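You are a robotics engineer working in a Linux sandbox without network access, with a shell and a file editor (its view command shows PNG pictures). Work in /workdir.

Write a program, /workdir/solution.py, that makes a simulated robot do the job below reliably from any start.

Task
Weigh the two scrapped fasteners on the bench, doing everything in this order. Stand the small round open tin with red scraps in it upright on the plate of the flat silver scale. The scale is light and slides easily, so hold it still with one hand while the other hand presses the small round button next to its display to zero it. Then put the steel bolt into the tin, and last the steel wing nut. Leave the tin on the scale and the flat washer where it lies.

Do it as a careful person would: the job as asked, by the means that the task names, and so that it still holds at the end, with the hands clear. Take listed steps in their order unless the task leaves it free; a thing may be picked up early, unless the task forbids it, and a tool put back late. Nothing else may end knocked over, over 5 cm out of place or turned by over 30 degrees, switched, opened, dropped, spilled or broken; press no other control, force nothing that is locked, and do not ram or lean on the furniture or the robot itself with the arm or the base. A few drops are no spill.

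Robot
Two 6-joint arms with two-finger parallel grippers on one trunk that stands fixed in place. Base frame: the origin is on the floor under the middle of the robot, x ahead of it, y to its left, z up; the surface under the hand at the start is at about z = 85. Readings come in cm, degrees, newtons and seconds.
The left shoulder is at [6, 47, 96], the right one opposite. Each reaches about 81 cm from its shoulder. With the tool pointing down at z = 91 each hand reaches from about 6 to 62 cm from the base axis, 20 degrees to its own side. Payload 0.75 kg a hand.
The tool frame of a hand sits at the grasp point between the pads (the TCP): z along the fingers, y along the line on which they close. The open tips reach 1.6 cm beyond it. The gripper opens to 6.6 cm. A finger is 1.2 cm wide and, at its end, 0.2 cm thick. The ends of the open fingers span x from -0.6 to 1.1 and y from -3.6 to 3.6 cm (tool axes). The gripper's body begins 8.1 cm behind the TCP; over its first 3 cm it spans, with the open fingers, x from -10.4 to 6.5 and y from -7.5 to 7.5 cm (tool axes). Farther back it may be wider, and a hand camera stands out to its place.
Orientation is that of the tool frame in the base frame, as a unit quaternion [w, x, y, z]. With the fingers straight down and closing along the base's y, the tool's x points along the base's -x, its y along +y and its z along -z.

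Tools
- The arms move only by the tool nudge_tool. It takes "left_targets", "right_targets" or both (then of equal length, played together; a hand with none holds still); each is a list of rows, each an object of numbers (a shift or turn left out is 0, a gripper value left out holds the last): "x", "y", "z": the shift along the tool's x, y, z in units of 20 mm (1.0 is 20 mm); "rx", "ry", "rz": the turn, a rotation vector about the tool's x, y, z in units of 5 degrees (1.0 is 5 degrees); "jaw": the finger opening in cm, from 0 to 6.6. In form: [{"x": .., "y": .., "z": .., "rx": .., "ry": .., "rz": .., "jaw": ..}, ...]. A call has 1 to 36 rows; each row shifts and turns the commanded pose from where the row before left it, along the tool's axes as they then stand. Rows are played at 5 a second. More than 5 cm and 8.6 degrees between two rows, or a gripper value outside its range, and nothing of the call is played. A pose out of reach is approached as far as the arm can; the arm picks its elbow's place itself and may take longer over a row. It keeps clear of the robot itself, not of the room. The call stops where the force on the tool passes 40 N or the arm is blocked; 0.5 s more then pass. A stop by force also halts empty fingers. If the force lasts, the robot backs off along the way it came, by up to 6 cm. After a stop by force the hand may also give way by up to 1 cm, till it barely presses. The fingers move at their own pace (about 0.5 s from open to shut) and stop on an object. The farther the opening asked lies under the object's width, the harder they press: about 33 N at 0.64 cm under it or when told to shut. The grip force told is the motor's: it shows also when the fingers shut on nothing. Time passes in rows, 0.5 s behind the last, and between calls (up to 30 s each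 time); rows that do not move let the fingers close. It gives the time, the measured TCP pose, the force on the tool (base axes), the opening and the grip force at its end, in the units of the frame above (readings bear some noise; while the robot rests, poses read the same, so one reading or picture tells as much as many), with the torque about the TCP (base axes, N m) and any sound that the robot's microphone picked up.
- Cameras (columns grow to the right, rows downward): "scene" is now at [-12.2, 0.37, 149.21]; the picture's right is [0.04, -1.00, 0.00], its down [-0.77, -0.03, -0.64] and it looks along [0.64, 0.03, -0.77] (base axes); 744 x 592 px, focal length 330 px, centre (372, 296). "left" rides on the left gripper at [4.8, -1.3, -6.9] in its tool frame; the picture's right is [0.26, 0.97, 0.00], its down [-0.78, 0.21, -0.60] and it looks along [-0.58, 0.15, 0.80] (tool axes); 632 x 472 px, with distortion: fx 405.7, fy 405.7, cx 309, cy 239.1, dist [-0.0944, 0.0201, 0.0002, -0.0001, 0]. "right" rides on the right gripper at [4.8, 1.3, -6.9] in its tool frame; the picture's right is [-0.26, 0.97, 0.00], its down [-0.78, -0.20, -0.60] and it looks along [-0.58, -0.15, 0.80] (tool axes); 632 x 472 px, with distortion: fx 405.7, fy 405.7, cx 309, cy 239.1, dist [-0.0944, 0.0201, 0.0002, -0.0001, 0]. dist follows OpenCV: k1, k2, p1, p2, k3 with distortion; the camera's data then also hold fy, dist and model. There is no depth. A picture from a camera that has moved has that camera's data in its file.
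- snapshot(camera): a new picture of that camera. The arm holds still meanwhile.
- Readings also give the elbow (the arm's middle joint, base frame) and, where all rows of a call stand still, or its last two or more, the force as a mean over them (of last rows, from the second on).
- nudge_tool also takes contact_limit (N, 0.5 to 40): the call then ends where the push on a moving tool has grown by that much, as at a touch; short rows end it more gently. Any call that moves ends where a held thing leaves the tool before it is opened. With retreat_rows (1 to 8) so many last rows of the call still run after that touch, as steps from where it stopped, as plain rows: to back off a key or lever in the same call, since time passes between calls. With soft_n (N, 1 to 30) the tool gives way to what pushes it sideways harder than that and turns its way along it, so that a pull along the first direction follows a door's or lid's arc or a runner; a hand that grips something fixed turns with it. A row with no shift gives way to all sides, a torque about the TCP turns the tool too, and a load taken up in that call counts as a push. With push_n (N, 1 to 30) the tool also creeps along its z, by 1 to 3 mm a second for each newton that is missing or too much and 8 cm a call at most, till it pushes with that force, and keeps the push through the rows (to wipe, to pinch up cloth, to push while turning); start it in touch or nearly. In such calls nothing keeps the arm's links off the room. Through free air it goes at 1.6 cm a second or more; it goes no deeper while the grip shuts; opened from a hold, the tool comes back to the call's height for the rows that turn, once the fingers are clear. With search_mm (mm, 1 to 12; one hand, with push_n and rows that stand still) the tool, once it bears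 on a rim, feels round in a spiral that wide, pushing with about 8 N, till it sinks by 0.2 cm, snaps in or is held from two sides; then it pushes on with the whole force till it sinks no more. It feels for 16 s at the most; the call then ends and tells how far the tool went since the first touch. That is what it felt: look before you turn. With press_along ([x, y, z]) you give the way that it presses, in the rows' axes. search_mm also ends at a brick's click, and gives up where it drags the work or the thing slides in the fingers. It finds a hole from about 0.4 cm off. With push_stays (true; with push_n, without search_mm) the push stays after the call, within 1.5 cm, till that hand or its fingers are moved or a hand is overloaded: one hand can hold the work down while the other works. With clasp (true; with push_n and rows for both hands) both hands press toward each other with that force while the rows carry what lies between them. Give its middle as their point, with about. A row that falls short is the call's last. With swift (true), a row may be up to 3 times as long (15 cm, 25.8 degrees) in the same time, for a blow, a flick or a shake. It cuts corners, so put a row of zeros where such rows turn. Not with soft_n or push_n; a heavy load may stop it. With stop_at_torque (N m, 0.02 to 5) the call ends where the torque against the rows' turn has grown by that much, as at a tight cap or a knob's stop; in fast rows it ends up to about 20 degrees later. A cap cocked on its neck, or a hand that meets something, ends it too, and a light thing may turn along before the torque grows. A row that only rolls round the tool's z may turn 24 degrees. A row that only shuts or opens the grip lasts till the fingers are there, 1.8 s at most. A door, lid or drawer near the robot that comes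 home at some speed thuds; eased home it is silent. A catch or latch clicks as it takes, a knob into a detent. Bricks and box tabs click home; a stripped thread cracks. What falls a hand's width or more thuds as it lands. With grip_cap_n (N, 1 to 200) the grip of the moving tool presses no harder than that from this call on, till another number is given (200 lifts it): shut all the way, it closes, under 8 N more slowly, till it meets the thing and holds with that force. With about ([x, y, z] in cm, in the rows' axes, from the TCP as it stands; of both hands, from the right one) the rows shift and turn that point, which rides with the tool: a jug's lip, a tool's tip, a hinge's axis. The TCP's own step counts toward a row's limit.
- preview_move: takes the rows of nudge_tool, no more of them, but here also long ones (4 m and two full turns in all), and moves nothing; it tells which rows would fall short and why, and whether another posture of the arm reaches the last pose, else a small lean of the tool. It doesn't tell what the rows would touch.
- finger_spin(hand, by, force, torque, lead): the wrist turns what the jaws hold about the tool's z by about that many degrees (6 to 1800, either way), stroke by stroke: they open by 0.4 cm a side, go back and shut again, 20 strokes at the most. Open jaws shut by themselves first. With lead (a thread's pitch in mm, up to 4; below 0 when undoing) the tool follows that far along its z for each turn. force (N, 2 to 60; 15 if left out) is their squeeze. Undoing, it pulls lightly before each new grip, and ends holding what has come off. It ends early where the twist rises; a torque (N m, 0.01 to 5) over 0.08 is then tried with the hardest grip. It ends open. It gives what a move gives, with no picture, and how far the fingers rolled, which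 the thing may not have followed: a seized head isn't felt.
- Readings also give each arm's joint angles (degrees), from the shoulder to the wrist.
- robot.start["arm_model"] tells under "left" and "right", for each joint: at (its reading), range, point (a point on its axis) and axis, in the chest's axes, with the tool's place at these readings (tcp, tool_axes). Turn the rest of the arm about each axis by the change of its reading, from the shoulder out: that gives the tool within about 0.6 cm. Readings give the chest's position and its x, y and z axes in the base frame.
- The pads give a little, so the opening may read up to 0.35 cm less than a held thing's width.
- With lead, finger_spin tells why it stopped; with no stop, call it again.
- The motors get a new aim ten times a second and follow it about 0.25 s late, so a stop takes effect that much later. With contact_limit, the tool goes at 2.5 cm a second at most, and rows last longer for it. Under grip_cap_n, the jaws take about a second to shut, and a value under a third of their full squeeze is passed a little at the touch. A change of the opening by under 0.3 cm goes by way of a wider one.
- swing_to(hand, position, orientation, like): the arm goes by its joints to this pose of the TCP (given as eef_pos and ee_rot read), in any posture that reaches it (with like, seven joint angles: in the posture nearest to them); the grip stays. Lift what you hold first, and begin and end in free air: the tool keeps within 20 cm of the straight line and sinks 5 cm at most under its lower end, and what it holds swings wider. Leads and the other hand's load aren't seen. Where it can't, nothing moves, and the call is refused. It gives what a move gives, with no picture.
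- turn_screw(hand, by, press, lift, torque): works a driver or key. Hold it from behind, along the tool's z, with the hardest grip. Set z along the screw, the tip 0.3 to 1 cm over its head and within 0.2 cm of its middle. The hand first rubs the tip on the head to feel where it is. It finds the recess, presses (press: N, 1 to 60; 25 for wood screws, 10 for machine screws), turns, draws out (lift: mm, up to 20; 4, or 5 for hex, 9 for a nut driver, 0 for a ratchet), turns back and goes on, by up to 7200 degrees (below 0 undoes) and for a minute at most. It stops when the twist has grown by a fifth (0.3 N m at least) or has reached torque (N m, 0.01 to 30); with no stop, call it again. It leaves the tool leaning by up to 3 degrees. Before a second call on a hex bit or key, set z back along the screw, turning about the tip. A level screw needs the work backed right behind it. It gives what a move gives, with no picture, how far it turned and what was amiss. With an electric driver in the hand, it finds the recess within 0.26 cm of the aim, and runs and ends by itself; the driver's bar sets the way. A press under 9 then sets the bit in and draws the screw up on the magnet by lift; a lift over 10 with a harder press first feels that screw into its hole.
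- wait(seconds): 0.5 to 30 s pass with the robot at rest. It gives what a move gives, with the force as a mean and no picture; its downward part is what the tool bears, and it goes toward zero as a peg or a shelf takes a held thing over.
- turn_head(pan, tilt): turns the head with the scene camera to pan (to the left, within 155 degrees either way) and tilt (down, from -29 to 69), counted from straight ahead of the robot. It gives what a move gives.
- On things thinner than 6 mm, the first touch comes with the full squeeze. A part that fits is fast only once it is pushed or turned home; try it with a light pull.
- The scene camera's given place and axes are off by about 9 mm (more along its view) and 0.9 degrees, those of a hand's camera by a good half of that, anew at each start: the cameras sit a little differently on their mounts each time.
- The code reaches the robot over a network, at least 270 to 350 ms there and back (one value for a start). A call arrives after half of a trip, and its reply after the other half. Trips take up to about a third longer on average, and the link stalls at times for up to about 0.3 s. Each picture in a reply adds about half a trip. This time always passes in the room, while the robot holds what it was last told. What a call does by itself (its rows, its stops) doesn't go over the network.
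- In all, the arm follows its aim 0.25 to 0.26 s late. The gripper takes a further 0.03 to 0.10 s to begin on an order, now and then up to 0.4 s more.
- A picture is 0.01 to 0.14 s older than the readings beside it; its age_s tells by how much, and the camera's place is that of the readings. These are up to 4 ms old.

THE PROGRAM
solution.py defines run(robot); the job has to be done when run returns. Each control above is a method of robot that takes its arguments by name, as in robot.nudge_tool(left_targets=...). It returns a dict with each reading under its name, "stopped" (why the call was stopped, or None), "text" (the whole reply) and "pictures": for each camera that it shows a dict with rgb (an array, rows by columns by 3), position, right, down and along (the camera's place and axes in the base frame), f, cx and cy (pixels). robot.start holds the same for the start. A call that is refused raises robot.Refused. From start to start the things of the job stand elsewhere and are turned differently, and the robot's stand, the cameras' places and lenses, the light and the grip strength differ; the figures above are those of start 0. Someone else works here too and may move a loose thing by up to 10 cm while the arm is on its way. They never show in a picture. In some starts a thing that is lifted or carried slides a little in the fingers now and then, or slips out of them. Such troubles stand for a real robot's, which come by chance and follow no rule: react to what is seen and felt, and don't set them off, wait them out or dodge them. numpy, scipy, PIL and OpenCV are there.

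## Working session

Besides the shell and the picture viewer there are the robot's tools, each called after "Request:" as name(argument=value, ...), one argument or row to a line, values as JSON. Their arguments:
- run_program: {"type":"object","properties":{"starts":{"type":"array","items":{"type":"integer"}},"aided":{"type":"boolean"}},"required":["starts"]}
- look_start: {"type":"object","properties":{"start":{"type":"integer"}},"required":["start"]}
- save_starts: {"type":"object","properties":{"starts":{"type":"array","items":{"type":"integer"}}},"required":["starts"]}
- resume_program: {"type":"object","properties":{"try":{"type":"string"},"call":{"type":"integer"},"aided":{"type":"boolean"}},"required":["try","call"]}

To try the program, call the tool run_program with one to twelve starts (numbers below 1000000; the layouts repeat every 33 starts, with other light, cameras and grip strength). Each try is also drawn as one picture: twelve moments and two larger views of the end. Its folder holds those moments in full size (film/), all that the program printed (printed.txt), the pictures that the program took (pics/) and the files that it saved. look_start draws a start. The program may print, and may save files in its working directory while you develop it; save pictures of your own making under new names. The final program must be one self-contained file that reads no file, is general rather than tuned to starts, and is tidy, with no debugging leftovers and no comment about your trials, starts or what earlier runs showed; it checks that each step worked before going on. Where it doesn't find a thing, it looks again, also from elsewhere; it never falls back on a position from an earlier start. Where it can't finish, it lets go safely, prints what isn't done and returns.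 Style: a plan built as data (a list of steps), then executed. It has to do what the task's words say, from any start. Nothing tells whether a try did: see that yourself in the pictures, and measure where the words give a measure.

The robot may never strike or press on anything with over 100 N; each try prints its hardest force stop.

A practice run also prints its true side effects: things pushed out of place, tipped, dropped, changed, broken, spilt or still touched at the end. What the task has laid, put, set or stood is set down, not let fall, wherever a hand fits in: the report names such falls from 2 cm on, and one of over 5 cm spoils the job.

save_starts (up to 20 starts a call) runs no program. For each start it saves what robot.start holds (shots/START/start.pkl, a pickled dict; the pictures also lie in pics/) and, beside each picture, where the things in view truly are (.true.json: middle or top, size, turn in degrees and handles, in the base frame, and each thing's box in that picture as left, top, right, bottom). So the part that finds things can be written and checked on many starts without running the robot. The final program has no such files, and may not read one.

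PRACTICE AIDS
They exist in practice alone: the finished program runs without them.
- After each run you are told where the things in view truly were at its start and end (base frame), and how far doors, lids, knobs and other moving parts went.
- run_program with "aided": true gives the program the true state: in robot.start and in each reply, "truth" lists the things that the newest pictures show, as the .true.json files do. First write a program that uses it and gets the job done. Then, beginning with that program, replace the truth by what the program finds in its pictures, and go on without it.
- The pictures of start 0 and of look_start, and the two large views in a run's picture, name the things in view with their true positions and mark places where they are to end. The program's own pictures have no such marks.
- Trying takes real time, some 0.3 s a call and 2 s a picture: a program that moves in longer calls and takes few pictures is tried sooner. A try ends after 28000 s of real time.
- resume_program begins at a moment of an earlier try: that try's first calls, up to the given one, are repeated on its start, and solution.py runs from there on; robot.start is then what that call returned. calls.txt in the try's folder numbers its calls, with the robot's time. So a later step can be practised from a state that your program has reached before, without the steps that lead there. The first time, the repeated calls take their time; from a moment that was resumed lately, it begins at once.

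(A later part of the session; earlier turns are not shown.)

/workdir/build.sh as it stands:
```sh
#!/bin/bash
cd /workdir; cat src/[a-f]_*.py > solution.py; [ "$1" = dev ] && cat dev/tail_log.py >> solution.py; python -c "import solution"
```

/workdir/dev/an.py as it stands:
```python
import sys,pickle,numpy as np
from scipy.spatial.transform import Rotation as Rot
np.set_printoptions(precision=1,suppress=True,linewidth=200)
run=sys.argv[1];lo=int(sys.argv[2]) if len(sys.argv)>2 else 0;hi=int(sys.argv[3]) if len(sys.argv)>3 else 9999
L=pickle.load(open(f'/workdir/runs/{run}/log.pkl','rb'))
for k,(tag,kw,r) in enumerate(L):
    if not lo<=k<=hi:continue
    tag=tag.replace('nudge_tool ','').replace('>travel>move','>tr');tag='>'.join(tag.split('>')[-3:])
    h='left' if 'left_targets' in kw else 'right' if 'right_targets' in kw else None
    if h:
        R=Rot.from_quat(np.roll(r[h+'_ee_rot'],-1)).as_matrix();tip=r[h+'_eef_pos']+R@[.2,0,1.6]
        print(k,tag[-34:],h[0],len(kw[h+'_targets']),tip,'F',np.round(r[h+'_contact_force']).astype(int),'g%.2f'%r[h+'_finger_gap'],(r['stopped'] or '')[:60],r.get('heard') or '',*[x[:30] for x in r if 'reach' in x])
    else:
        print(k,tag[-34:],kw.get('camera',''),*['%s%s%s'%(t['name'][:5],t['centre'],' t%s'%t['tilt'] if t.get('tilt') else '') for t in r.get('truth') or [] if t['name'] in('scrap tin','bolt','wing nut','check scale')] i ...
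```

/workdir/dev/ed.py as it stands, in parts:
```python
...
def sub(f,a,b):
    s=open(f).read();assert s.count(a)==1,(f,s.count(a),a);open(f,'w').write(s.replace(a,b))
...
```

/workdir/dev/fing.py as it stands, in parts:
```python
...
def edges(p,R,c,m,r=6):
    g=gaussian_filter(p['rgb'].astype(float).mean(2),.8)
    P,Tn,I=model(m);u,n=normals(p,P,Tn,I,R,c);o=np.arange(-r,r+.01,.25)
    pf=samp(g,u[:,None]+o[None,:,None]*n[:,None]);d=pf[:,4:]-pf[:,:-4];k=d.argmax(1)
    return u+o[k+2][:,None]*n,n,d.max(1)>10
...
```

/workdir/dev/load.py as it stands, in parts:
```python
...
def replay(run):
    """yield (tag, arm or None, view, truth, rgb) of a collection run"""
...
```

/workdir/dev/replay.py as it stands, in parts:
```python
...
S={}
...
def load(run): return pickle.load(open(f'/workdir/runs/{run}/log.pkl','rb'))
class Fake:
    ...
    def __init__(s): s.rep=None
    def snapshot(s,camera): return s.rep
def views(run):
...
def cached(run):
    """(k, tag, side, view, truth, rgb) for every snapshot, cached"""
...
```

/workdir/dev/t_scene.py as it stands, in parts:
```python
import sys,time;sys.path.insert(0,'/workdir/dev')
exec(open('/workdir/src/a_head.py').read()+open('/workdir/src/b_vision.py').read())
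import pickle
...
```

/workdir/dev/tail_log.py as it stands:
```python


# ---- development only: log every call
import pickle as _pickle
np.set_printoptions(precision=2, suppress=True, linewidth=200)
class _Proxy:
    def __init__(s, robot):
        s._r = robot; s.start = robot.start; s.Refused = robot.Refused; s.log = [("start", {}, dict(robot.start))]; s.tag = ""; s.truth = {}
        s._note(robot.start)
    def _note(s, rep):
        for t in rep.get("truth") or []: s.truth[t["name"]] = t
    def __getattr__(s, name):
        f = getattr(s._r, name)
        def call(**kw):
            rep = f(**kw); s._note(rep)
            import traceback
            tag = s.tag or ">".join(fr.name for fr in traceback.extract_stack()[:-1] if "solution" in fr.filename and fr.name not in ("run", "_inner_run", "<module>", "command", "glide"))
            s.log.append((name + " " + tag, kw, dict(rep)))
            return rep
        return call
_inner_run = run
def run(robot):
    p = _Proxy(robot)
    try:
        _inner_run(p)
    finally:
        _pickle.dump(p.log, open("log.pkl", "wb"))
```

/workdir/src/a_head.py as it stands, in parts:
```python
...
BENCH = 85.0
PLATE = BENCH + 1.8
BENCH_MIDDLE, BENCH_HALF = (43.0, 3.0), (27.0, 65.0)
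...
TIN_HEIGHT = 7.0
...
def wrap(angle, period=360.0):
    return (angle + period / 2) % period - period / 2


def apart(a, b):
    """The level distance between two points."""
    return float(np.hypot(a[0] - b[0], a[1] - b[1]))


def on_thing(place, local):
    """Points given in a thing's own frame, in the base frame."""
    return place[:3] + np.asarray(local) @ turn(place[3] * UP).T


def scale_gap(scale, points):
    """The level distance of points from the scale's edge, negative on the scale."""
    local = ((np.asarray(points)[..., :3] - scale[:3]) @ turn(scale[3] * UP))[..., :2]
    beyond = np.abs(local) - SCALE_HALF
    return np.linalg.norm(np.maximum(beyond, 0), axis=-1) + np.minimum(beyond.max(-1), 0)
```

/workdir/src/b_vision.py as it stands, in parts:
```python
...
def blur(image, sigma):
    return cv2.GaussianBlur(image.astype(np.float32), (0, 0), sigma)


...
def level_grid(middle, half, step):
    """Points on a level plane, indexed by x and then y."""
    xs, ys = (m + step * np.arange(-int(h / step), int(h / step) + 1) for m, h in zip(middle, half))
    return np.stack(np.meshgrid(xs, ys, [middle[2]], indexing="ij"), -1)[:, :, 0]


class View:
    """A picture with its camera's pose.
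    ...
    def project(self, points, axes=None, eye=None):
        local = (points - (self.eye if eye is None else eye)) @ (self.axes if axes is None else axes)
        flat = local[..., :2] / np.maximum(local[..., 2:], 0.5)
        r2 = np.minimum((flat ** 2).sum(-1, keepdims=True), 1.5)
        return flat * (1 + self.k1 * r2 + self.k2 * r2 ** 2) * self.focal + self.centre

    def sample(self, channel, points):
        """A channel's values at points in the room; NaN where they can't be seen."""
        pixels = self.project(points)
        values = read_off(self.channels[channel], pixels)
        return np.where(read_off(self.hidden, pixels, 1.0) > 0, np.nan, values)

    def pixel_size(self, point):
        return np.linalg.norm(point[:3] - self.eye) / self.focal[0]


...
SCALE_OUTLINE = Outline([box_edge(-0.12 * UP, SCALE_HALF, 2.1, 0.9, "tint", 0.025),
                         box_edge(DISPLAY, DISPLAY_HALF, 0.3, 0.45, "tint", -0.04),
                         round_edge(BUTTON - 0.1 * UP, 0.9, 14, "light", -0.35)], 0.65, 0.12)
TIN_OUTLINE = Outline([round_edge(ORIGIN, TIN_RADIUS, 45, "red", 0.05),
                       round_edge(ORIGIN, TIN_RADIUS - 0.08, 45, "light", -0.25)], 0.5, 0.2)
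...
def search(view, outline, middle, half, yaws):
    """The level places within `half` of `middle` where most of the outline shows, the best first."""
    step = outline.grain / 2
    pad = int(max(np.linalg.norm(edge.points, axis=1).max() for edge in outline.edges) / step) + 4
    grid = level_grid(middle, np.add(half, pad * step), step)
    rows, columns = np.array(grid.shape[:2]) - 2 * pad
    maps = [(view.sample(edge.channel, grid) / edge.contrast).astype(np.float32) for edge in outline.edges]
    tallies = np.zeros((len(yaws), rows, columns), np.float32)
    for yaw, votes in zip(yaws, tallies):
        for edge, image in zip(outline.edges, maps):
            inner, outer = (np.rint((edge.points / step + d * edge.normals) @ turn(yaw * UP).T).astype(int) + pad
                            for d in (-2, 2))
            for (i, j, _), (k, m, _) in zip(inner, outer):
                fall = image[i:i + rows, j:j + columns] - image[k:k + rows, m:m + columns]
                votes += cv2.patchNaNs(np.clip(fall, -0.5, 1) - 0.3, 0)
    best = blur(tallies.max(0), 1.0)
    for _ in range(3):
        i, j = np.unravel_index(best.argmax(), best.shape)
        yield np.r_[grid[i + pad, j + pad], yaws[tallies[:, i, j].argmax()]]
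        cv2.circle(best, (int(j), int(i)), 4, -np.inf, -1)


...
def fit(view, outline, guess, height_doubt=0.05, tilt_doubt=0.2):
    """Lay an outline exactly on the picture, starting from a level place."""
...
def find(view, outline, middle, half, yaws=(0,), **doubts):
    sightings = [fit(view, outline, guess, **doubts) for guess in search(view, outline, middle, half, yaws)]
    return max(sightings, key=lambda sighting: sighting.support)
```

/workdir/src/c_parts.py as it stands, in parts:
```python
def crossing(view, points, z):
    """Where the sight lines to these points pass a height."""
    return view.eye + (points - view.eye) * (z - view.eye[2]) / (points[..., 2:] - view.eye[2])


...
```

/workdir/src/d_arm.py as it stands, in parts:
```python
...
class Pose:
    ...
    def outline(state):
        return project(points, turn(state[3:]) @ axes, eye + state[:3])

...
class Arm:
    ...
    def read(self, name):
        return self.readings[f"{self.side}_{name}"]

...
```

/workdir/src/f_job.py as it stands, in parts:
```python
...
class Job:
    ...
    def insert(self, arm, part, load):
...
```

View /workdir/runs/012_start171/film.png

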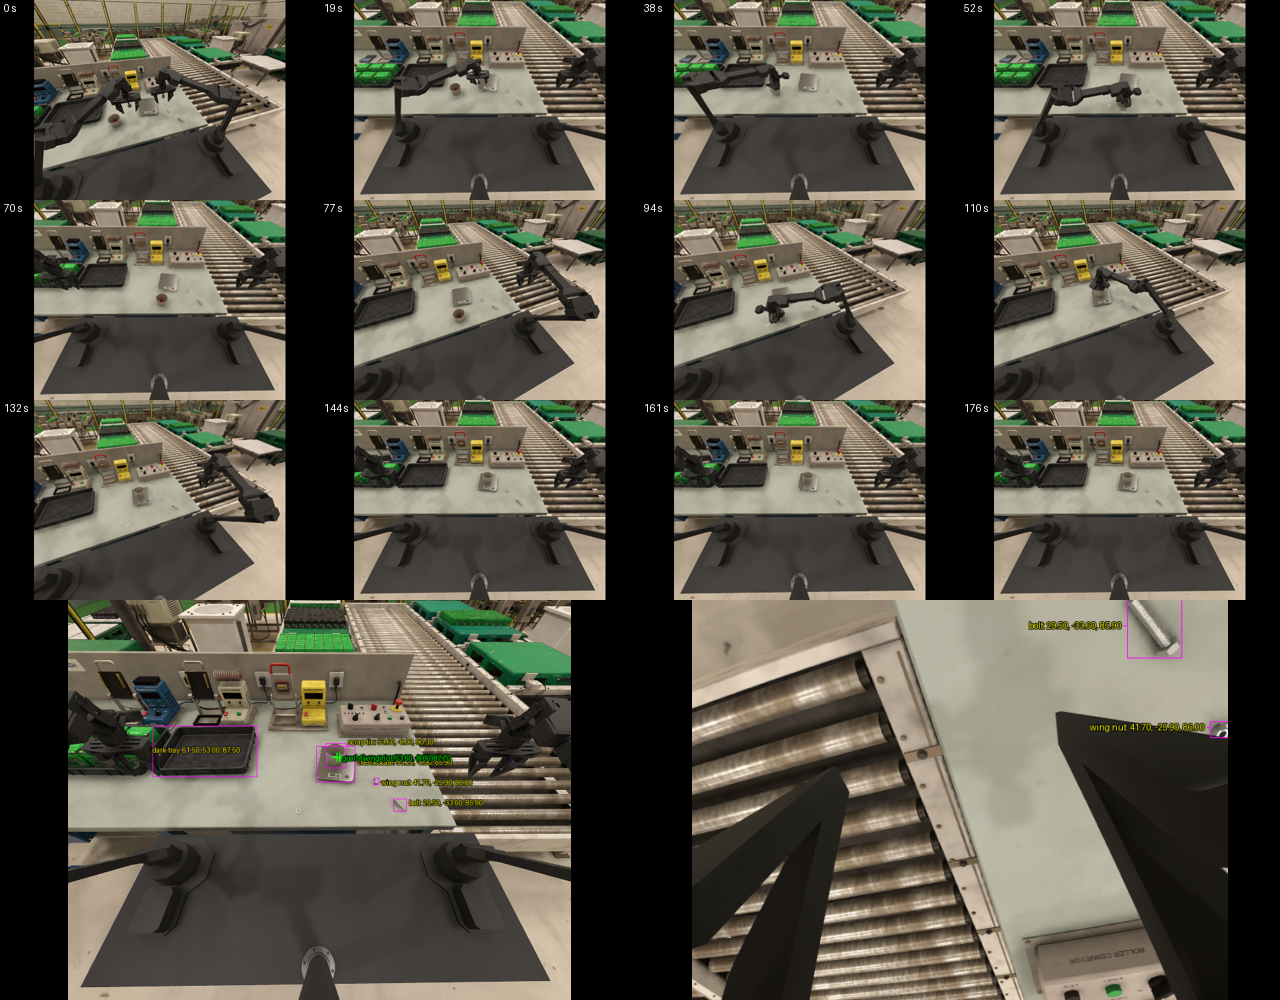

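```bash
cd /workdir && cat > dev/t_scene4.py <<'E'
import sys;sys.path.insert(0,'/workdir/dev')
from replay import *
ims=[]
for spec in sys.argv[1:]:
  run,_,ks=spec.partition(':');ks=[int(x) for x in ks.split(',') if x]
  for k,tag,side,mk,T,rgb in cached(run):
    if side is None and 'survey' in tag and (not ks or k in ks):
        v=mk();t=T['scrap tin'];s=T['check scale']
        scale = find(v, SCALE_OUTLINE, (*BENCH_MIDDLE, PLATE), BENCH_HALF, range(-90, 91, 6))
        c=[fit(v,TIN_OUTLINE,g) for g in search(v,TIN_OUTLINE,(*BENCH_MIDDLE, PLATE + TIN_HEIGHT), BENCH_HALF,(0,))]
        print(run[-3:],k,'scale',scale.place[:2]-s['centre'][:2],'%.2f'%scale.support,'tin true',t['centre'],[(x.place[:2].round(1).tolist(),round(float(x.support),2)) for x in c])
        if ks:
            im=rgb[...,::-1].copy();p=v.project(np.array(t['centre'])).astype(int)
            im=cv2.resize(im,None,fx=4,fy=4,interpolation=cv2.INTER_CUBIC)
            for x in c:
              for q in v.project(on_thing(x.place,TIN_OUTLINE.edges[0].points)): cv2.circle(im,tuple(int(4*u+1.5) for u in q),1,(0,255,0),-1)
            ims.append(im[max(4*p[1]-200,0):][:400,max(4*p[0]-200,0):][:,:400])
if ims: cv2.imwrite('/workdir/pics/tin.png',np.hstack(ims))
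E
python dev/t_scene4.py 012_start171; python dev/an.py 012_start171 68 82 | cut -c1-130; python dev/t_scene4.py 012_start171:38,40,42 >/dev/null
```

```text
171 5 scale [-1.21  1.67] 0.70 tin true [41.2, 19.7, 88.5] [([38.2, 18.6], 0.3), ([37.6, 18.9], 0.41), ([38.8, 19.3], 0.42)]
171 38 scale [-1.26  1.7 ] 0.73 tin true [29.7, -2.4, 88.5] [([28.2, -1.7], 0.28), ([27.2, -1.3], 0.34), ([24.6, -2.0], 0.42)]
171 40 scale [-2.19  2.25] 0.73 tin true [29.7, -2.4, 88.5] [([26.4, -0.4], 0.32), ([26.1, -0.9], 0.37), ([23.5, -1.3], 0.44)]
171 42 scale [-0.74  0.8 ] 0.65 tin true [29.7, -2.4, 88.5] [([28.6, -2.0], 0.32), ([27.6, -2.4], 0.39), ([27.8, -2.6], 0.38)]
171 75 scale [-1.28  1.68] 0.72 tin true [53.6, -8.0, 90.3] [([51.9, -6.0], 0.32), ([58.2, -47.0], 0.73), ([45.0, -47.0], 0.43)]
171 79 scale [-1.2   1.72] 0.74 tin true [53.6, -8.0, 90.3] [([51.9, -7.1], 0.36), ([58.3, -46.9], 0.74), ([51.6, -5.9], 0.34)]
171 83 scale [-1.27  1.85] 0.73 tin true [53.6, -8.0, 90.3] [([51.8, -7.1], 0.38), ([51.7, -5.9], 0.39), ([64.4, -47.1], 0.72)]
171 87 scale [-1.14  1.66] 0.75 tin true [53.6, -8.0, 90.3] [([51.8, -7.1], 0.33), ([51.8, -5.9], 0.4), ([51.9, -47.0], 0.73)]
171 91 scale [-1.21  1.76] 0.73 tin true [53.6, -8.0, 90.3] [([52.1, -6.9], 0.4), ([51.8, -5.9], 0.37), ([58.2, -46.9], 0.73)]
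68 survey>park>tr l 1 [ 25.1  50.2 108.1] F [-10   0 -10] g6.59  
69 survey>park>tr r 4 [ 49.2 -11.9  97. ] F [-3 -2 -9] g3.46  
70 survey>park>tr r 1 [ 49.2 -11.9  99. ] F [ 7  5 -4] g3.46  
71 survey>park>tr r 16 [ 43.2 -21.2 101.7] F [18 13  6] g3.46  
72 survey>park>tr r 14 [ 24.3 -49.3 107.2] F [12 -2  7] g3.46  
73 survey>park>set_jaw r 1 [ 24.2 -49.3 107.2] F [10 -4  8] g6.59  
74 n_head stand_tin>survey>scene_view 
75 apshot stand_tin>survey>scene_view scene scrap[53.6, -8.0, 90.3] check[53.2, -8.9, 85.9] bolt[29.5, -33.6, 85.9] wing [41.7, -2
76 stand_tin>carry_tin>tr r 12 [ 57.1 -49.  102.7] F [-24   2 -11] g6.59  
77 carry_tin>sight_tin>look right scrap[53.6, -8.0, 90.3] check[53.2, -8.9, 85.9] bolt[29.5, -33.6, 85.9] wing [41.7, -25.9, 86.0]
78 recover>park>tr r 11 [ 26.  -49.4 107.2] F [10 -2  7] g6.59  
79 apshot stand_tin>survey>scene_view scene scrap[53.6, -8.0, 90.3] check[53.2, -8.9, 85.9] bolt[29.5, -33.6, 85.9] wing [41.7, -2
80 stand_tin>carry_tin>tr r 11 [ 56.9 -48.3 102.4] F [-24   1 -10] g6.59  
81 carry_tin>sight_tin>look right scrap[53.6, -8.0, 90.3] check[53.2, -8.9, 85.9] bolt[29.5, -33.6, 85.9] wing [41.7, -25.9, 86.0]
82 recover>park>tr r 11 [ 25.8 -49.5 107.5] F [10 -1  8] g6.59  
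```

```bash
cd /workdir && python dev/t_scene4.py 012_start171:5,38,75 >/dev/null; cat dev/t_scene3.py; ls shots | wc -l; ls shots | tr '\n' ' '
```

```text
import sys,time;sys.path.insert(0,'/workdir/dev')
from replay import *
for run in sys.argv[1:]:
  run=run.split('/')[-1];print(run[-3:],end=' ');last=None
  for k,tag,side,mk,T,rgb in cached(run):
    if side is None and 'carry_tin' not in tag and 'scrap tin' in T:
        t=T['scrap tin'];key=tuple(np.round(t['centre']))+(len(T),)
        if key==last: continue
        last=key;view=mk();t0=time.time()
        scale = find(view, SCALE_OUTLINE, (*BENCH_MIDDLE, PLATE), BENCH_HALF, range(-90, 91, 6))
        tin = find(view, TIN_OUTLINE, (*BENCH_MIDDLE, PLATE + TIN_HEIGHT), BENCH_HALF)
        if scale_gap(scale.place, tin.place) > -2:
            tin = fit(view, TIN_OUTLINE, np.r_[crossing(view, tin.place[:3], BENCH + TIN_HEIGHT), 0])
        print('%d S%.1f/%.2f T%.1f/%.2f'%(k,apart(scale.place,T['check scale']['centre']),scale.support,apart(tin.place,t['centre']),tin.support),end=' | ')
  print('%.1fs'%(time.time()-t0))
33
0 1 10 11 12 13 14 15 16 17 18 19 2 20 21 22 23 24 25 26 27 28 29 3 30 31 32 4 5 6 7 8 9 
```

View /workdir/pics/tin.png

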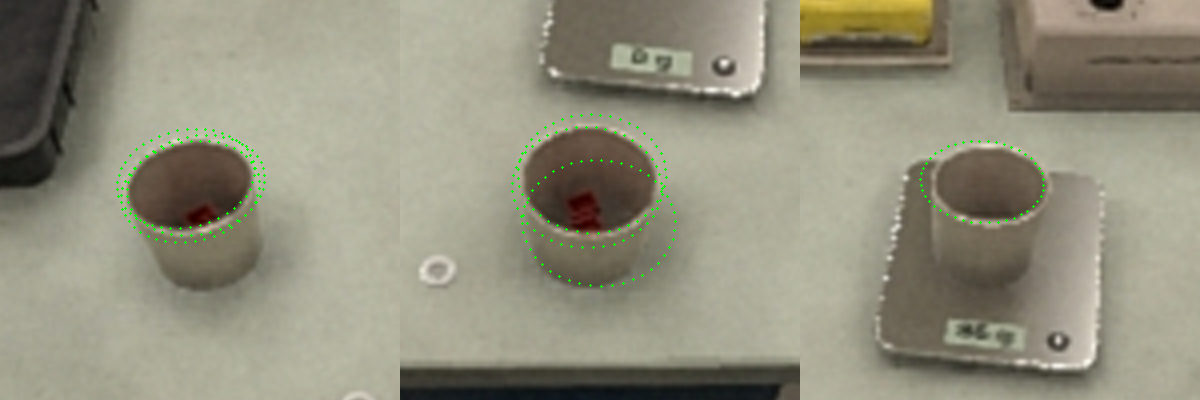

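```bash
cd /workdir && python - <<'E'
import pickle,glob,json,numpy as np
for run in sorted(glob.glob('runs/01[0-2]_*')):
    L=pickle.load(open(run+'/log.pkl','rb'));T={}
    for tag,kw,r in L[:8]:
        for t in r.get('truth') or []: T[t['name']]=t
    p=L[0][2]['pictures']['scene']
    print(run[-3:],p['f'],p['cx'],p['cy'],p.get('dist'),[ (n[:5],T[n].get('size')) for n in('scrap tin','check scale','bolt','wing nut') if n in T])
print(T['scrap tin'])
E
```

```text
116 279.2 372.0 296.0 None [('scrap', [9.0, 8.8, 7.0]), ('check', [17.0, 22.0, 1.8]), ('bolt', [5.8, 2.0, 1.7]), ('wing ', [3.8, 1.2, 1.9])]
119 295.7 372.0 296.0 None [('scrap', [9.0, 8.8, 7.0]), ('check', [17.0, 22.0, 1.8]), ('bolt', [5.8, 2.0, 1.7]), ('wing ', [3.8, 1.2, 1.9])]
124 376.9 372.0 296.0 None [('scrap', [9.0, 8.8, 7.0]), ('check', [17.0, 22.0, 1.8]), ('bolt', [5.8, 2.0, 1.7]), ('wing ', [3.8, 1.2, 1.9])]
t78 379.8 372.0 296.0 None [('scrap', [9.0, 8.8, 7.0]), ('check', [17.0, 22.0, 1.8]), ('bolt', [5.8, 2.0, 1.7]), ('wing ', [3.8, 1.2, 1.9])]
t81 321.4 372.0 296.0 None [('scrap', [9.0, 8.8, 7.0]), ('check', [17.0, 22.0, 1.8]), ('bolt', [5.8, 2.0, 1.7]), ('wing ', [3.8, 1.2, 1.9])]
137 374.7 372.0 296.0 None [('scrap', [9.0, 8.8, 7.0]), ('check', [17.0, 22.0, 1.8]), ('bolt', [5.8, 2.0, 1.7]), ('wing ', [3.8, 1.2, 1.9])]
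139 378.0 372.0 296.0 None [('scrap', [9.0, 8.8, 7.0]), ('check', [17.0, 22.0, 1.8]), ('bolt', [5.8, 2.0, 1.7]), ('wing ', [3.8, 1.2, 1.9])]
143 357.4 372.0 296.0 None [('scrap', [9.0, 8.8, 7.0]), ('check', [17.0, 22.0, 1.8]), ('bolt', [5.8, 2.0, 1.7]), ('wing ', [3.8, 1.2, 1.9])]
145 332.0 372.0 296.0 None [('scrap', [9.0, 8.8, 7.0]), ('check', [17.0, 22.0, 1.8]), ('bolt', [5.8, 2.0, 1.7]), ('wing ', [3.8, 1.2, 1.9])]
146 356.3 372.0 296.0 None [('scrap', [9.0, 8.8, 7.0]), ('check', [17.0, 22.0, 1.8]), ('bolt', [5.8, 2.0, 1.7]), ('wing ', [3.8, 1.2, 1.9])]
148 296.2 372.0 296.0 None [('scrap', [9.0, 8.8, 7.0]), ('check', [17.0, 22.0, 1.8]), ('bolt', [5.8, 2.0, 1.7]), ('wing ', [3.8, 1.2, 1.9])]
154 356.3 372.0 296.0 None [('scrap', [9.0, 8.8, 7.0]), ('check', [17.0, 22.0, 1.8]), ('bolt', [5.8, 2.0, 1.7]), ('wing ', [3.8, 1.2, 1.9])]
155 306.5 372.0 296.0 None [('scrap', [9.0, 8.8, 7.0]), ('check', [17.0, 22.0, 1.8]), ('bolt', [5.8, 2.0, 1.7]), ('wing ', [3.8, 1.2, 1.9])]
143 357.4 372.0 296.0 None [('scrap', [9.0, 8.8, 7.0]), ('check', [17.0, 22.0, 1.8]), ('bolt', [5.8, 2.0, 1.7]), ('wing ', [3.8, 1.2, 1.9])]
154 356.3 372.0 296.0 None [('scrap', [9.0, 8.8, 7.0]), ('check', [17.0, 22.0, 1.8]), ('bolt', [5.8, 2.0, 1.7]), ('wing ', [3.8, 1.2, 1.9])]
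165 376.5 372.0 296.0 None [('scrap', [9.0, 8.8, 7.0]), ('check', [17.0, 22.0, 1.8]), ('bolt', [5.8, 2.0, 1.7]), ('wing ', [3.8, 1.2, 1.9])]
167 335.5 372.0 296.0 None [('scrap', [9.0, 8.8, 7.0]), ('check', [17.0, 22.0, 1.8]), ('bolt', [5.8, 2.0, 1.7]), ('wing ', [3.8, 1.2, 1.9])]
171 281.7 372.0 296.0 None [('scrap', [9.0, 8.8, 7.0]), ('check', [17.0, 22.0, 1.8]), ('bolt', [5.8, 2.0, 1.7]), ('wing ', [3.8, 1.2, 1.9])]
174 379.6 372.0 296.0 None [('scrap', [9.0, 8.8, 7.0]), ('check', [17.0, 22.0, 1.8]), ('bolt', [5.8, 2.0, 1.7]), ('wing ', [3.8, 1.2, 1.9])]
{'name': 'scrap tin', 'centre': [33.8, 24.3, 88.5], 'size': [9.0, 8.8, 7.0], 'yaw': 143.0, 'tilt': 0, 'foot_top_z': [85.0, 92.0]}
```

```bash
cd /workdir && cat > dev/scenes.py <<'E'
"""Dataset of survey pictures: (name, picture dict, truth)"""
import sys,os;sys.path.insert(0,'/workdir/dev')
from replay import *
def scenes():
    out=[]
    for run in sorted(glob.glob('/workdir/runs/*_start*')):
        fn=run+'/scenes.pkl'
        if not os.path.exists(fn):
            if not os.path.exists(run+'/log.pkl'): continue
            L=pickle.load(open(run+'/log.pkl','rb'));T={};res=[];last=set()
            for k,(tag,kw,r) in enumerate(L):
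                for t in r.get('truth') or []: T[t['name']]=t
                if tag.startswith('snapshot') and kw['camera']=='scene' and 'survey' in tag and r.get('truth'):
                    p=r['pictures']['scene'];key=tuple(np.round(T['scrap tin']['centre']))+tuple(np.round(p['along'],1))+tuple(np.round(T['bolt']['centre'])[2:]//2 if 'bolt' in T else ())
                    if key in last: continue
                    last.add(key);res.append((run.split('/')[-1].replace('_start','.')+':%d'%k,p,dict(T)))
            pickle.dump(res,open(fn,'wb'))
        out+=pickle.load(open(fn,'rb'))
    return out
E
cat > dev/t_rank.py <<'E'
import sys;sys.path.insert(0,'/workdir/dev')
from scenes import *
D=scenes();print(len(D))
def crisp(v,o,place):
    px=v.pixel_size(place);out=[]
    for e in o.edges:
        a,b=(v.sample(e.channel,on_thing(place,e.points+d*e.normals)) for d in(-max(.3,1.6*px),max(.3,1.6*px)))
        out.append(np.nanmean(np.clip((a-b)/e.contrast,-1,1)))
    return out
def rough(v,place):
    l=v.sample('light',on_thing(place,level_grid((0,0,0),(2.4,2.4),.4)))
    return np.median(np.abs(np.diff(l,axis=0))[:,1:]+np.abs(np.diff(l,axis=1))[1:])
R=[]
for name,p,T in D:
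    v=View(p);t=T['scrap tin'];top=np.r_[t['centre'][:2],t['foot_top_z'][1]]
    for i,g in enumerate(search(v,TIN_OUTLINE,(*BENCH_MIDDLE, PLATE + TIN_HEIGHT), BENCH_HALF,(0,))):
        a=fit(v,TIN_OUTLINE,g);b=fit(v,TIN_OUTLINE,g,height_doubt=3.0)
        R.append((name,i,p['f'],apart(crossing(v,b.place[:3],top[2]),top),a.support,b.support,b.place[2]-top[2],*crisp(v,TIN_OUTLINE,b.place),rough(v,b.place),*b.place[:2]))
pickle.dump(R,open('/tmp/rank.pkl','wb'))
E
time python dev/t_rank.py && python - <<'E'
import pickle,numpy as np
np.set_printoptions(precision=2,suppress=True,linewidth=200)
R=pickle.load(open('/tmp/rank.pkl','rb'))
A=np.array([r[1:] for r in R]);N=np.array([r[0] for r in R])
print('cols i f err supp0 supp1 dz red light rough x y')
first=A[A[:,0]==0];print('first wrong',N[A[:,0]==0][first[:,2]>3.5])
print(np.percentile(first[first[:,2]<3.5],[0,3,10,50,90,100],axis=0))
F=A[A[:,2]>6];print(len(F));print(np.percentile(F,[0,10,50,90,97,100],axis=0))
o=np.argsort(first[:,4])[:8]
for i in o: print(N[A[:,0]==0][i],first[i])
E
```

```text
Traceback (most recent call last):
  File "/workdir/dev/t_rank.py", line 3, in <module>
    D=scenes();print(len(D))
  File "/workdir/dev/scenes.py", line 11, in scenes
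    for k,(tag,kw,r) in enumerate(L):
          ^^^^^^^^^^
ValueError: not enough values to unpack (expected 3, got 2)

real	0m0.263s
user	0m0.408s
sys	0m0.052s
```

```bash
cd /workdir && sed -i "s/            for k,(tag,kw,r) in enumerate(L):/            for k,(tag,kw,r) in enumerate(L if len(L[0])==3 else []):/" dev/scenes.py && cat > dev/t_rank2.py <<'E'
import pickle,numpy as np
np.set_printoptions(precision=2,suppress=True,linewidth=200)
R=pickle.load(open('/tmp/rank.pkl','rb'))
A=np.array([r[1:] for r in R]);N=np.array([r[0] for r in R])
print('cols i f err supp0 supp1 dz red light rough x y')
first=A[A[:,0]==0];print('first wrong',N[A[:,0]==0][first[:,2]>3.5])
print(np.percentile(first[first[:,2]<3.5],[0,3,10,50,90,100],axis=0))
F=A[A[:,2]>6];print(len(F));print(np.percentile(F,[0,10,50,90,97,100],axis=0))
o=np.argsort(first[:,4])[:8]
for i in o: print(N[A[:,0]==0][i],first[i])
E
time python dev/t_rank.py && python dev/t_rank2.py
```

```text
87
cols i f err supp0 supp1 dz red light rough x y
first wrong ['009.78:387' '009.78:395' '009.78:402']
[[  0.   279.2    0.21   0.28   0.6   -6.06   0.72   0.21   0.03  25.02  -8.62]
 [  0.   280.43   0.26   0.32   0.84  -5.3    0.76   0.84   0.03  29.37  -6.98]
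 [  0.   295.7    0.49   0.46   0.87  -3.79   0.81   0.94   0.04  32.6   -2.65]
 [  0.   356.3    1.38   0.81   0.93  -1.76   0.98   1.     0.05  40.43  10.31]
 [  0.   379.74   2.42   0.94   0.98  -0.01   1.     1.     0.07  56.62  41.08]
 [  0.   379.8    3.11   0.99   1.     2.03   1.     1.     0.08  61.17  58.26]]
19
[[  0.   279.2    6.1    0.29   0.31 -22.29   0.29   0.31   0.02  17.71 -56.85]
 [  0.   281.7    7.31   0.36   0.39 -21.86   0.29   0.36   0.03  30.79 -56.8 ]
 [  2.   379.8   46.56   0.44   0.46  -3.06   0.39   0.47   0.17  44.35 -46.77]
 [  2.   379.8   86.41   0.56   0.58   0.48   0.47   0.56   0.19  60.    66.64]
 [  2.   379.8   89.71   0.64   0.66   1.31   0.5    0.59   0.2   64.94  67.55]
 [  2.   379.8   93.28   0.73   0.73   2.2    0.54   0.6    0.2   65.5   68.61]]
009.78:395 [  0.   379.8   14.31   0.48   0.48 -21.46   0.4    0.47   0.07  37.56  65.54]
009.78:402 [  0.   379.8   14.64   0.54   0.53 -21.65   0.47   0.36   0.03  37.66  66.65]
009.78:387 [  0.   379.8   14.71   0.56   0.59 -22.29   0.43   0.47   0.04  36.83  66.64]
009.70:5 [  0.   363.4    1.28   0.62   0.6    2.03   0.91   0.21   0.04  37.46  34.05]
009.78:302 [  0.   379.8    1.57   0.8    0.84  -1.89   0.73   1.     0.04  57.02   9.87]
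011.155:4 [  0.   306.5    1.99   0.53   0.84  -2.4    1.     0.8    0.06  35.91  36.08]
012.174:145 [  0.   379.6    1.04   0.51   0.84  -3.74   0.85   0.85   0.06  43.    -2.86]
012.171:5 [  0.   281.7    1.38   0.3    0.84  -4.67   1.     1.     0.05  44.18  21.34]
real	0m18.884s
user	0m18.437s
sys	0m0.604s
```

```bash
cd /workdir && cat dev/ed.py && cat > dev/t_rank3.py <<'E'
import sys;sys.path.insert(0,'/workdir/dev')
import replay
src=open('/workdir/src/b_vision.py').read().replace("yield np.r_[grid[i + pad, j + pad], yaws[tallies[:, i, j].argmax()]]","VOTES.append(best[i,j]/sum(len(e.points) for e in outline.edges));yield np.r_[grid[i + pad, j + pad], yaws[tallies[:, i, j].argmax()]]")
replay.S['VOTES']=V=[];exec(src,replay.S)
from scenes import *
search=replay.S['search']
for name,p,T in scenes():
    v=View(p);t=T['scrap tin'];top=np.r_[t['centre'][:2],t['foot_top_z'][1]];row=[]
    for i,g in enumerate(search(v,TIN_OUTLINE,(*BENCH_MIDDLE, PLATE + TIN_HEIGHT), BENCH_HALF,(0,))):
        b=fit(v,TIN_OUTLINE,g,height_doubt=3.0)
        row.append((apart(crossing(v,b.place[:3],top[2]),top),V[-1],b.support))
    row=np.array(row)
    if row[:,0].max()>4 or row[0,1]<.25: print(name,row.ravel())
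E
python dev/t_rank3.py; cat dev/t_part.py
```

```text
A,B,C,D,P,F=['/workdir/src/%s.py'%n for n in('a_head','b_vision','c_parts','d_arm','e_plan','f_job')]
def sub(f,a,b):
    s=open(f).read();assert s.count(a)==1,(f,s.count(a),a);open(f,'w').write(s.replace(a,b))
def between(f,a,b,new):
    s=open(f).read();i=s.index(a);j=s.index(b,i) if b else len(s);open(f,'w').write(s[:i]+new+s[j:])
009.70:5 [ 1.28  0.33  0.6   1.06  0.23  0.97 93.28  0.2   0.58]
009.78:387 [14.71  0.15  0.59 85.91  0.13  0.42 85.74  0.11  0.41]
009.78:395 [14.31  0.15  0.48 46.56  0.14  0.39 12.89  0.08  0.31]
009.78:402 [14.64  0.14  0.53 86.66  0.13  0.39 86.35  0.13  0.46]
010.116:119 [ 3.08  0.45  0.97 65.77  0.19  0.49  3.08  0.16  0.97]
010.78:4 [0.99 0.48 0.87 0.98 0.34 0.87 6.6  0.24 0.44]
011.139:36 [ 0.78  0.61  0.98  0.78  0.17  0.99 58.79  0.17  0.47]
011.139:163 [ 0.74  0.55  0.93  0.75  0.19  0.92 57.72  0.17  0.47]
011.155:4 [1.99 0.46 0.84 2.   0.3  0.84 7.49 0.25 0.47]
012.165:110 [ 2.42  0.52  0.92  2.43  0.2   0.92 61.01  0.19  0.43]
012.171:40 [2.1  0.41 0.96 2.11 0.29 0.96 5.17 0.28 0.39]
012.171:75 [ 2.41  0.27  0.91 39.33  0.2   0.73 39.97  0.2   0.46]
012.174:5 [1.24 0.55 0.92 1.25 0.31 0.92 6.1  0.29 0.46]
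import sys;sys.path.insert(0,'/workdir/dev')
from replay import *
ims=[]
for spec in sys.argv[1:]:
  run,_,ks=spec.partition(':');ks=[int(x) for x in ks.split(',') if x]
  print(run[-2:],end=' ');done=False
  for k,tag,side,mk,T,rgb in cached(run):
    if 'sight_part' in tag:
        v=mk();sc=T['check scale'];scale=np.r_[sc['centre'][:2],PLATE,sc['yaw']+90];t=T['scrap tin'];tin=np.r_[t['centre'][:2],t['foot_top_z'][1],0]
        b=T.get('bolt');part=WING_NUT if b is None or apart(b['centre'],tin)<4 else BOLT
        if part.name not in T: continue
        t=T[part.name];e=np.r_[t['centre'][:2],(PLATE if scale_gap(scale,np.array(t['centre']))<0 else BENCH)+.8,t['yaw']]
        p=find_part(v,part,e,BENCH if e[2]<PLATE else PLATE,scale,tin,False)
        print(k,side[0],part.name[0],'NONE' if p is None else '%.1f,%.1f,%.0f'%(*(p-e)[:2],wrap(p[3]-e[3],180)),end=' | ')
        if k not in ks: continue
        im=rgb[...,::-1].copy()
        blobs=spot_blobs(v,e,(10,10),BENCH if e[2]<PLATE else PLATE,scale,tin)
        print('\n  ',[('%.1f'%apart(b.place,e),'%.1f'%b.length,'%.1f'%b.width,'%.2f'%find(v,part.outline,b.place,[part.half_size[0]]*2,part.yaws).support) for b in blobs],'direct %.2f'%find(v,part.outline,e,(3,3),part.yaws).support)
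        g=level_grid(e[:3],(10,10),.1);fr=(open_bench if e[2]<PLATE else open_plate)(v,g,.1,scale,tin)
        for q in v.project(g[::3,::3][fr[::3,::3]]): cv2.circle(im,tuple(int(x) for x in q),1,(0,255,0),-1)
        cv2.putText(im,run[-2:]+':'+str(k),(0,30),0,1,(255,0,255),2);ims.append(cv2.resize(im,None,fx=.6,fy=.6,interpolation=cv2.INTER_AREA))
  print()
if ims:
  while len(ims)%3: ims.append(ims[0]*0)
  cv2.imwrite('/workdir/pics/tin.png',np.vstack([np.hstack(ims[i:i+3]) for i in range(0,len(ims),3)]))
```

```bash
cd /workdir && cat > dev/t_rank4.py <<'E'
import sys;sys.path.insert(0,'/workdir/dev')
from scenes import *
R=[];N=[]
for name,p,T in scenes():
    v=View(p);t=np.r_[T['check scale']['centre'][:2],PLATE]
    for i,g in enumerate(search(v,SCALE_OUTLINE,(*BENCH_MIDDLE, PLATE), BENCH_HALF,range(-90,91,6))):
        a=fit(v,SCALE_OUTLINE,g);b=fit(v,SCALE_OUTLINE,g,height_doubt=3.0)
        R.append((i,apart(a.place,t),apart(crossing(v,b.place[:3],PLATE),t),abs(wrap(b.place[3]-T['check scale']['yaw']-90)),a.support,b.support,b.place[2]-PLATE));N.append(name)
R=np.array(R);N=np.array(N)
ok=(R[:,2]<3.6)&(R[:,3]<6)
print('first wrong',N[(R[:,0]==0)&~ok])
print(np.percentile(R[ok&(R[:,0]==0)],[0,3,10,50,90,100],axis=0));print(np.percentile(R[~ok],[0,50,90,100],axis=0))
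E
python dev/t_rank4.py
```

```text
first wrong []
[[ 0.    0.23  0.25  0.01  0.55  0.65 -2.31]
 [ 0.    0.27  0.3   0.03  0.61  0.66 -1.09]
 [ 0.    0.55  0.4   0.08  0.66  0.72 -0.71]
 [ 0.    1.23  1.56  0.41  0.79  0.86  1.31]
 [ 0.    2.29  2.58  1.06  0.92  0.96  2.17]
 [ 0.    3.16  3.4   2.09  1.    1.    3.01]]
[[ 1.    2.01  2.22  9.03  0.38  0.37 -0.75]
 [ 2.   39.55 39.63 46.77  0.46  0.46  0.4 ]
 [ 2.   51.97 52.   98.35  0.53  0.56  1.17]
 [ 2.   54.   54.03 99.76  0.59  0.65  1.45]]
```

```bash
cd /workdir && cat >> dev/t_rank4.py <<'E'
m=[]
for n in set(N):
    s=N==n
    if (s&~ok).any(): m.append((R[s&ok][:,4].max()-R[s&~ok][:,4].max(),R[s&ok][:,5].max()-R[s&~ok][:,5].max()))
print(np.percentile(m,[0,5,10,50],axis=0))
E
python dev/t_rank4.py | tail -4
```

```text
[[0.05 0.03]
 [0.09 0.07]
 [0.12 0.12]
 [0.19 0.24]]
```

```bash
cd /workdir && cat > dev/t_rank5.py <<'E'
import sys;sys.path.insert(0,'/workdir/dev')
import replay
src=open('/workdir/src/b_vision.py').read().replace("yield np.r_[grid[i + pad, j + pad], yaws[tallies[:, i, j].argmax()]]","VOTES.append(best[i,j]/sum(len(e.points) for e in outline.edges));yield np.r_[grid[i + pad, j + pad], yaws[tallies[:, i, j].argmax()]]")
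replay.S['VOTES']=V=[];exec(src,replay.S)
from scenes import *
search=replay.S['search'];out=[]
for name,p,T in scenes():
    v=View(p);t=np.r_[T['check scale']['centre'][:2],PLATE];row=[]
    for i,g in enumerate(search(v,SCALE_OUTLINE,(*BENCH_MIDDLE, PLATE), BENCH_HALF,range(-90,91,6))):
        b=fit(v,SCALE_OUTLINE,g)
        row.append((apart(b.place,t)+abs(wrap(b.place[3]-T['check scale']['yaw']-90))/3,V[-1],b.support))
    row=np.array(row);bad=row[:,0]>4.5
    if bad.any(): k=np.argmax(row[:,1]*bad);out.append((row[k,1]/row[0,1],row[0,1],row[0,2]-row[k,2],row[k,0]))
print(np.percentile(out,[0,50,90,97,100],axis=0))
E
python dev/t_rank5.py
```

```text
[[ 0.2   0.16  0.04  4.6 ]
 [ 0.36  0.23  0.2  72.18]
 [ 0.56  0.28  0.23 81.53]
 [ 0.67  0.29  0.26 84.4 ]
 [ 0.71  0.29  0.27 85.63]]
```

```bash
cd /workdir && python - <<'E'
import sys;sys.path.insert(0,'dev')
from ed import *
sub(B,'''    """The level places within `half` of `middle` where most of the outline shows, the best first."""''','''    """The level places within `half` of `middle` where most of the outline shows, with their share of votes."""''')
sub(B,'''    best = blur(tallies.max(0), 1.0)
''','''    best = blur(tallies.max(0), 1.0) / sum(len(edge.points) for edge in outline.edges)
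''')
sub(B,'''        yield np.r_[grid[i + pad, j + pad], yaws[tallies[:, i, j].argmax()]]
''','''        yield np.r_[grid[i + pad, j + pad], yaws[tallies[:, i, j].argmax()]], best[i, j]
''')
sub(B,'''    sightings = [fit(view, outline, guess, **doubts) for guess in search(view, outline, middle, half, yaws)]
    return max(sightings, key=lambda sighting: sighting.support)
''','''    found = [(fit(view, outline, guess, **doubts), votes) for guess, votes in search(view, outline, middle, half, yaws)]
    return max(found, key=lambda pair: pair[0].support + pair[1])[0]
''')
sub(F,'''            tin = find(view, TIN_OUTLINE, (*BENCH_MIDDLE, PLATE + TIN_HEIGHT), BENCH_HALF)
            if scale_gap(scale.place, tin.place) > -2:
                tin = fit(view, TIN_OUTLINE, np.r_[crossing(view, tin.place[:3], BENCH + TIN_HEIGHT), 0])
            if scale.support > 0.45 and tin.support > 0.45:
                self.scene, self.scale, self.tin = view, scale.place, tin.place
                return
''','''            tin = find(view, TIN_OUTLINE, (*BENCH_MIDDLE, PLATE + TIN_HEIGHT), BENCH_HALF, height_doubt=3.0)
            if scale.support > 0.45 and tin.support > 0.6:
                on_plate, on_bench = (crossing(view, tin.place[:3], z + TIN_HEIGHT) for z in (PLATE, BENCH))
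                self.scene, self.scale = view, scale.place
                self.tin = np.r_[on_plate if scale_gap(self.scale, on_plate) < -2 else on_bench, 0]
                return
''')
E
cat > dev/t_scene5.py <<'E'
import sys;sys.path.insert(0,'/workdir/dev')
from scenes import *
R=[]
for name,p,T in scenes():
    view=View(p);t=T['scrap tin'];top=np.r_[t['centre'][:2],t['foot_top_z'][1]]
    scale = find(view, SCALE_OUTLINE, (*BENCH_MIDDLE, PLATE), BENCH_HALF, range(-90, 91, 6))
    tin = find(view, TIN_OUTLINE, (*BENCH_MIDDLE, PLATE + TIN_HEIGHT), BENCH_HALF, height_doubt=3.0)
    on_plate, on_bench = (crossing(view, tin.place[:3], z + TIN_HEIGHT) for z in (PLATE, BENCH))
    x=on_plate if scale_gap(scale.place, on_plate) < -2 else on_bench
    rel=np.linalg.norm(((x-scale.place[:3])-(top-T['check scale']['centre']))[:2])
    R.append((apart(scale.place,T['check scale']['centre']),scale.support,apart(x,top),rel,x[2]-top[2],tin.support))
    if R[-1][2]>3.5 or tin.support<.8 or rel>1: print(name,np.array(R[-1]))
print(np.percentile(R,[0,5,50,90,95],axis=0))
E
python dev/t_scene5.py; python dev/t_part.py $(ls runs | grep -E '^01[0-2]') | grep -o '[0-9]* [lr] [bw] [^|]*' | awk -F'[ ,]' '{n++; if ($4=="NONE" || $4*$4+$5*$5>2.2 || $6*$6>64) print} END{print n}'
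```

```text
009.78:387 [  1.5    0.84  21.03  21.91 -23.7    0.59]
009.78:395 [  1.73   0.87  21.74  22.18 -23.6    0.48]
009.78:402 [  1.46   0.85  21.94  22.8  -23.8    0.53]
010.124:5 [1.23 0.7  1.3  1.02 0.   0.99]
011.137:5 [2.29 0.78 2.38 1.21 0.   0.98]
011.143:4 [0.59 0.83 1.92 1.33 0.   0.91]
011.148:4 [1.   0.68 2.15 1.37 0.   0.97]
012.143:4 [0.6  0.77 1.92 1.33 0.   0.91]
012.167:4 [0.5  0.85 0.94 1.19 0.   0.89]
012.171:5 [2.06 0.7  1.38 1.7  0.   0.84]
012.171:40 [3.16 0.73 2.1  1.07 0.   0.96]
[[  0.23   0.55   0.21   0.04 -23.8    0.48]
 [  0.28   0.63   0.44   0.09  -0.     0.84]
 [  1.23   0.79   1.42   0.4    0.     0.92]
 [  2.29   0.92   2.5    1.12   0.     0.98]
 [  2.58   0.95   2.95   1.36   0.     0.99]]
90 r b NONE 
172 l w 0.4,0.5,-11 
173 l w NONE 
120 l w NONE 
131 l w NONE 
140 l w NONE 
149 l w NONE 
148 r w NONE 
154 r w NONE 
121 l b NONE 
124 r w -0.7,-1.4,2 
95 r b 1.0,-1.5,2 
130 l b NONE 
133 l b NONE 
139 l b NONE 
145 l b NONE 
82 r b -1.4,1.0,4 
87 r b -1.5,0.7,3 
122 l b 1.8,-0.2,2 
165 r w -1.8,1.1,2 
172 r w -1.7,1.0,4 
202 l w 1.9,-0.4,-12 
204 l w NONE 
206 l w NONE 
208 l w NONE 
94 r b 1.0,-1.4,1 
89 r b -1.3,1.0,4 
94 r b NONE 
103 r b -1.4,1.0,3 
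108 r b -1.4,0.9,4 
133 l b 1.5,-0.1,2 
170 r w -1.6,1.1,1 
175 r w -1.6,1.0,4 
201 l w 1.5,0.1,9 
86 r b -1.7,-1.1,-2 
100 r b NONE 
109 r b -1.2,-1.1,-2 
116 r b -1.2,-1.1,-3 
148 r w -1.2,-1.7,-3 
154 r w -0.9,-1.5,-2 
114
```

```bash
cd /workdir && python dev/t_part.py $(ls runs | grep -E '^01[0-2]') | grep NONE | cut -c1-330; python dev/audit.py runs/012_start1{43,54,74}
```

```text
19 84 r b 1.1,-0.1,1 | 90 r b NONE | 98 r b 1.0,-0.1,1 | 103 r b 0.4,-0.5,0 | 134 l b 0.5,0.2,-1 | 139 l b 0.3,0.1,1 | 172 l w 0.4,0.5,-11 | 178 l w 0.6,0.6,-7 | 
24 92 l b 1.0,0.5,3 | 100 l b 1.3,-0.2,1 | 132 r w 0.1,0.1,3 | 138 r w 0.1,0.3,-1 | 168 l w 0.8,0.6,0 | 173 l w NONE | 187 l w 0.8,0.8,-1 | 194 l w 0.9,1.1,2 | 
78 85 l b 0.2,0.5,2 | 91 l b 0.4,0.1,2 | 120 l w NONE | 124 l w -0.1,0.6,2 | 131 l w NONE | 140 l w NONE | 149 l w NONE | 156 l w 0.0,0.9,3 | 
81 83 r b 1.0,-0.5,0 | 89 r b 0.1,-0.5,-1 | 125 r w 0.9,-0.7,-2 | 131 r w 0.9,-0.8,0 | 148 r w NONE | 154 r w NONE | 
37 79 r b -0.8,-0.1,6 | 86 r b -0.9,0.1,4 | 116 l b 0.9,-0.1,1 | 121 l b NONE | 135 l b 1.1,-0.4,2 | 139 l b 0.6,0.2,3 | 168 r w -0.7,-0.1,1 | 174 r w -0.6,-0.2,2 | 
43 88 r b 0.7,-1.0,-1 | 95 r b 1.0,-1.5,2 | 128 l b 0.5,-0.2,5 | 130 l b NONE | 133 l b NONE | 139 l b NONE | 145 l b NONE | 
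54 82 r b -1.4,1.0,4 | 87 r b -1.5,0.7,3 | 122 l b 1.8,-0.2,2 | 130 l b 0.8,-0.4,4 | 165 r w -1.8,1.1,2 | 172 r w -1.7,1.0,4 | 202 l w 1.9,-0.4,-12 | 204 l w NONE | 206 l w NONE | 208 l w NONE | 
54 89 r b -1.3,1.0,4 | 94 r b NONE | 103 r b -1.4,1.0,3 | 108 r b -1.4,0.9,4 | 133 l b 1.5,-0.1,2 | 137 l b 1.2,-0.3,5 | 170 r w -1.6,1.1,1 | 175 r w -1.6,1.0,4 | 201 l w 1.5,0.1,9 | 205 l w 1.2,-0.2,4 | 
74 86 r b -1.7,-1.1,-2 | 93 r b -0.8,-1.2,-3 | 100 r b NONE | 109 r b -1.2,-1.1,-2 | 116 r b -1.2,-1.1,-3 | 148 r w -1.2,-1.7,-3 | 154 r w -0.9,-1.5,-2 | 
start143 18:gripl 0.33 z89.3 L5 | 29:down z91.1 L3 | 65:click | 101:gripr 0.82 z85.2 L3 | 112:down z85.3 L4 | 136:gripl 0.82 z85.3 L2 | 150:in z88.6 L2 | 175:gripl 1.16 z85.7 L29 | 191:in z88.8 L7 | 191:g nut->[33.2 15.7 88.8] | END olt:IN nut:IN
start154 17:gripl 0.32 z89.2 L2 | 27:down z90.7 L2 | 66:click | 92:bolt->[ 23.3 -16.5  85.9] | 93:bolt->[ 27.1 -20.4  85.9] | 113:gripr 0.83 z85.1 L4 | 123:down z85.1 L5 | 143:gripl 0.83 z85.2 L3 | 159:in z88.6 L3 | 180:gripr 1.18 z85.0 L4 | 191:down z85.1 L4 | 210:gripl 1.15 z85.2 L3 | 227:in z88.5 L3 | END olt:IN nut:IN
start174 19:gripl 0.29 z89.2 L7 | 29:down z91.0 L7 | 65:click | 91:bolt->[ 44.5 -36.   85.9] | 92:bolt->[ 48.4 -32.9  85.9] | 122:gripr 0.84 z85.2 L5 | 137:in z89.0 L5 | 160:gripr 1.17 z85.2 L5 | 180:in z88.8 L7 | END olt:IN nut:IN
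```

```bash
cd /workdir && ./build.sh dev
```

```text
(no output)
```

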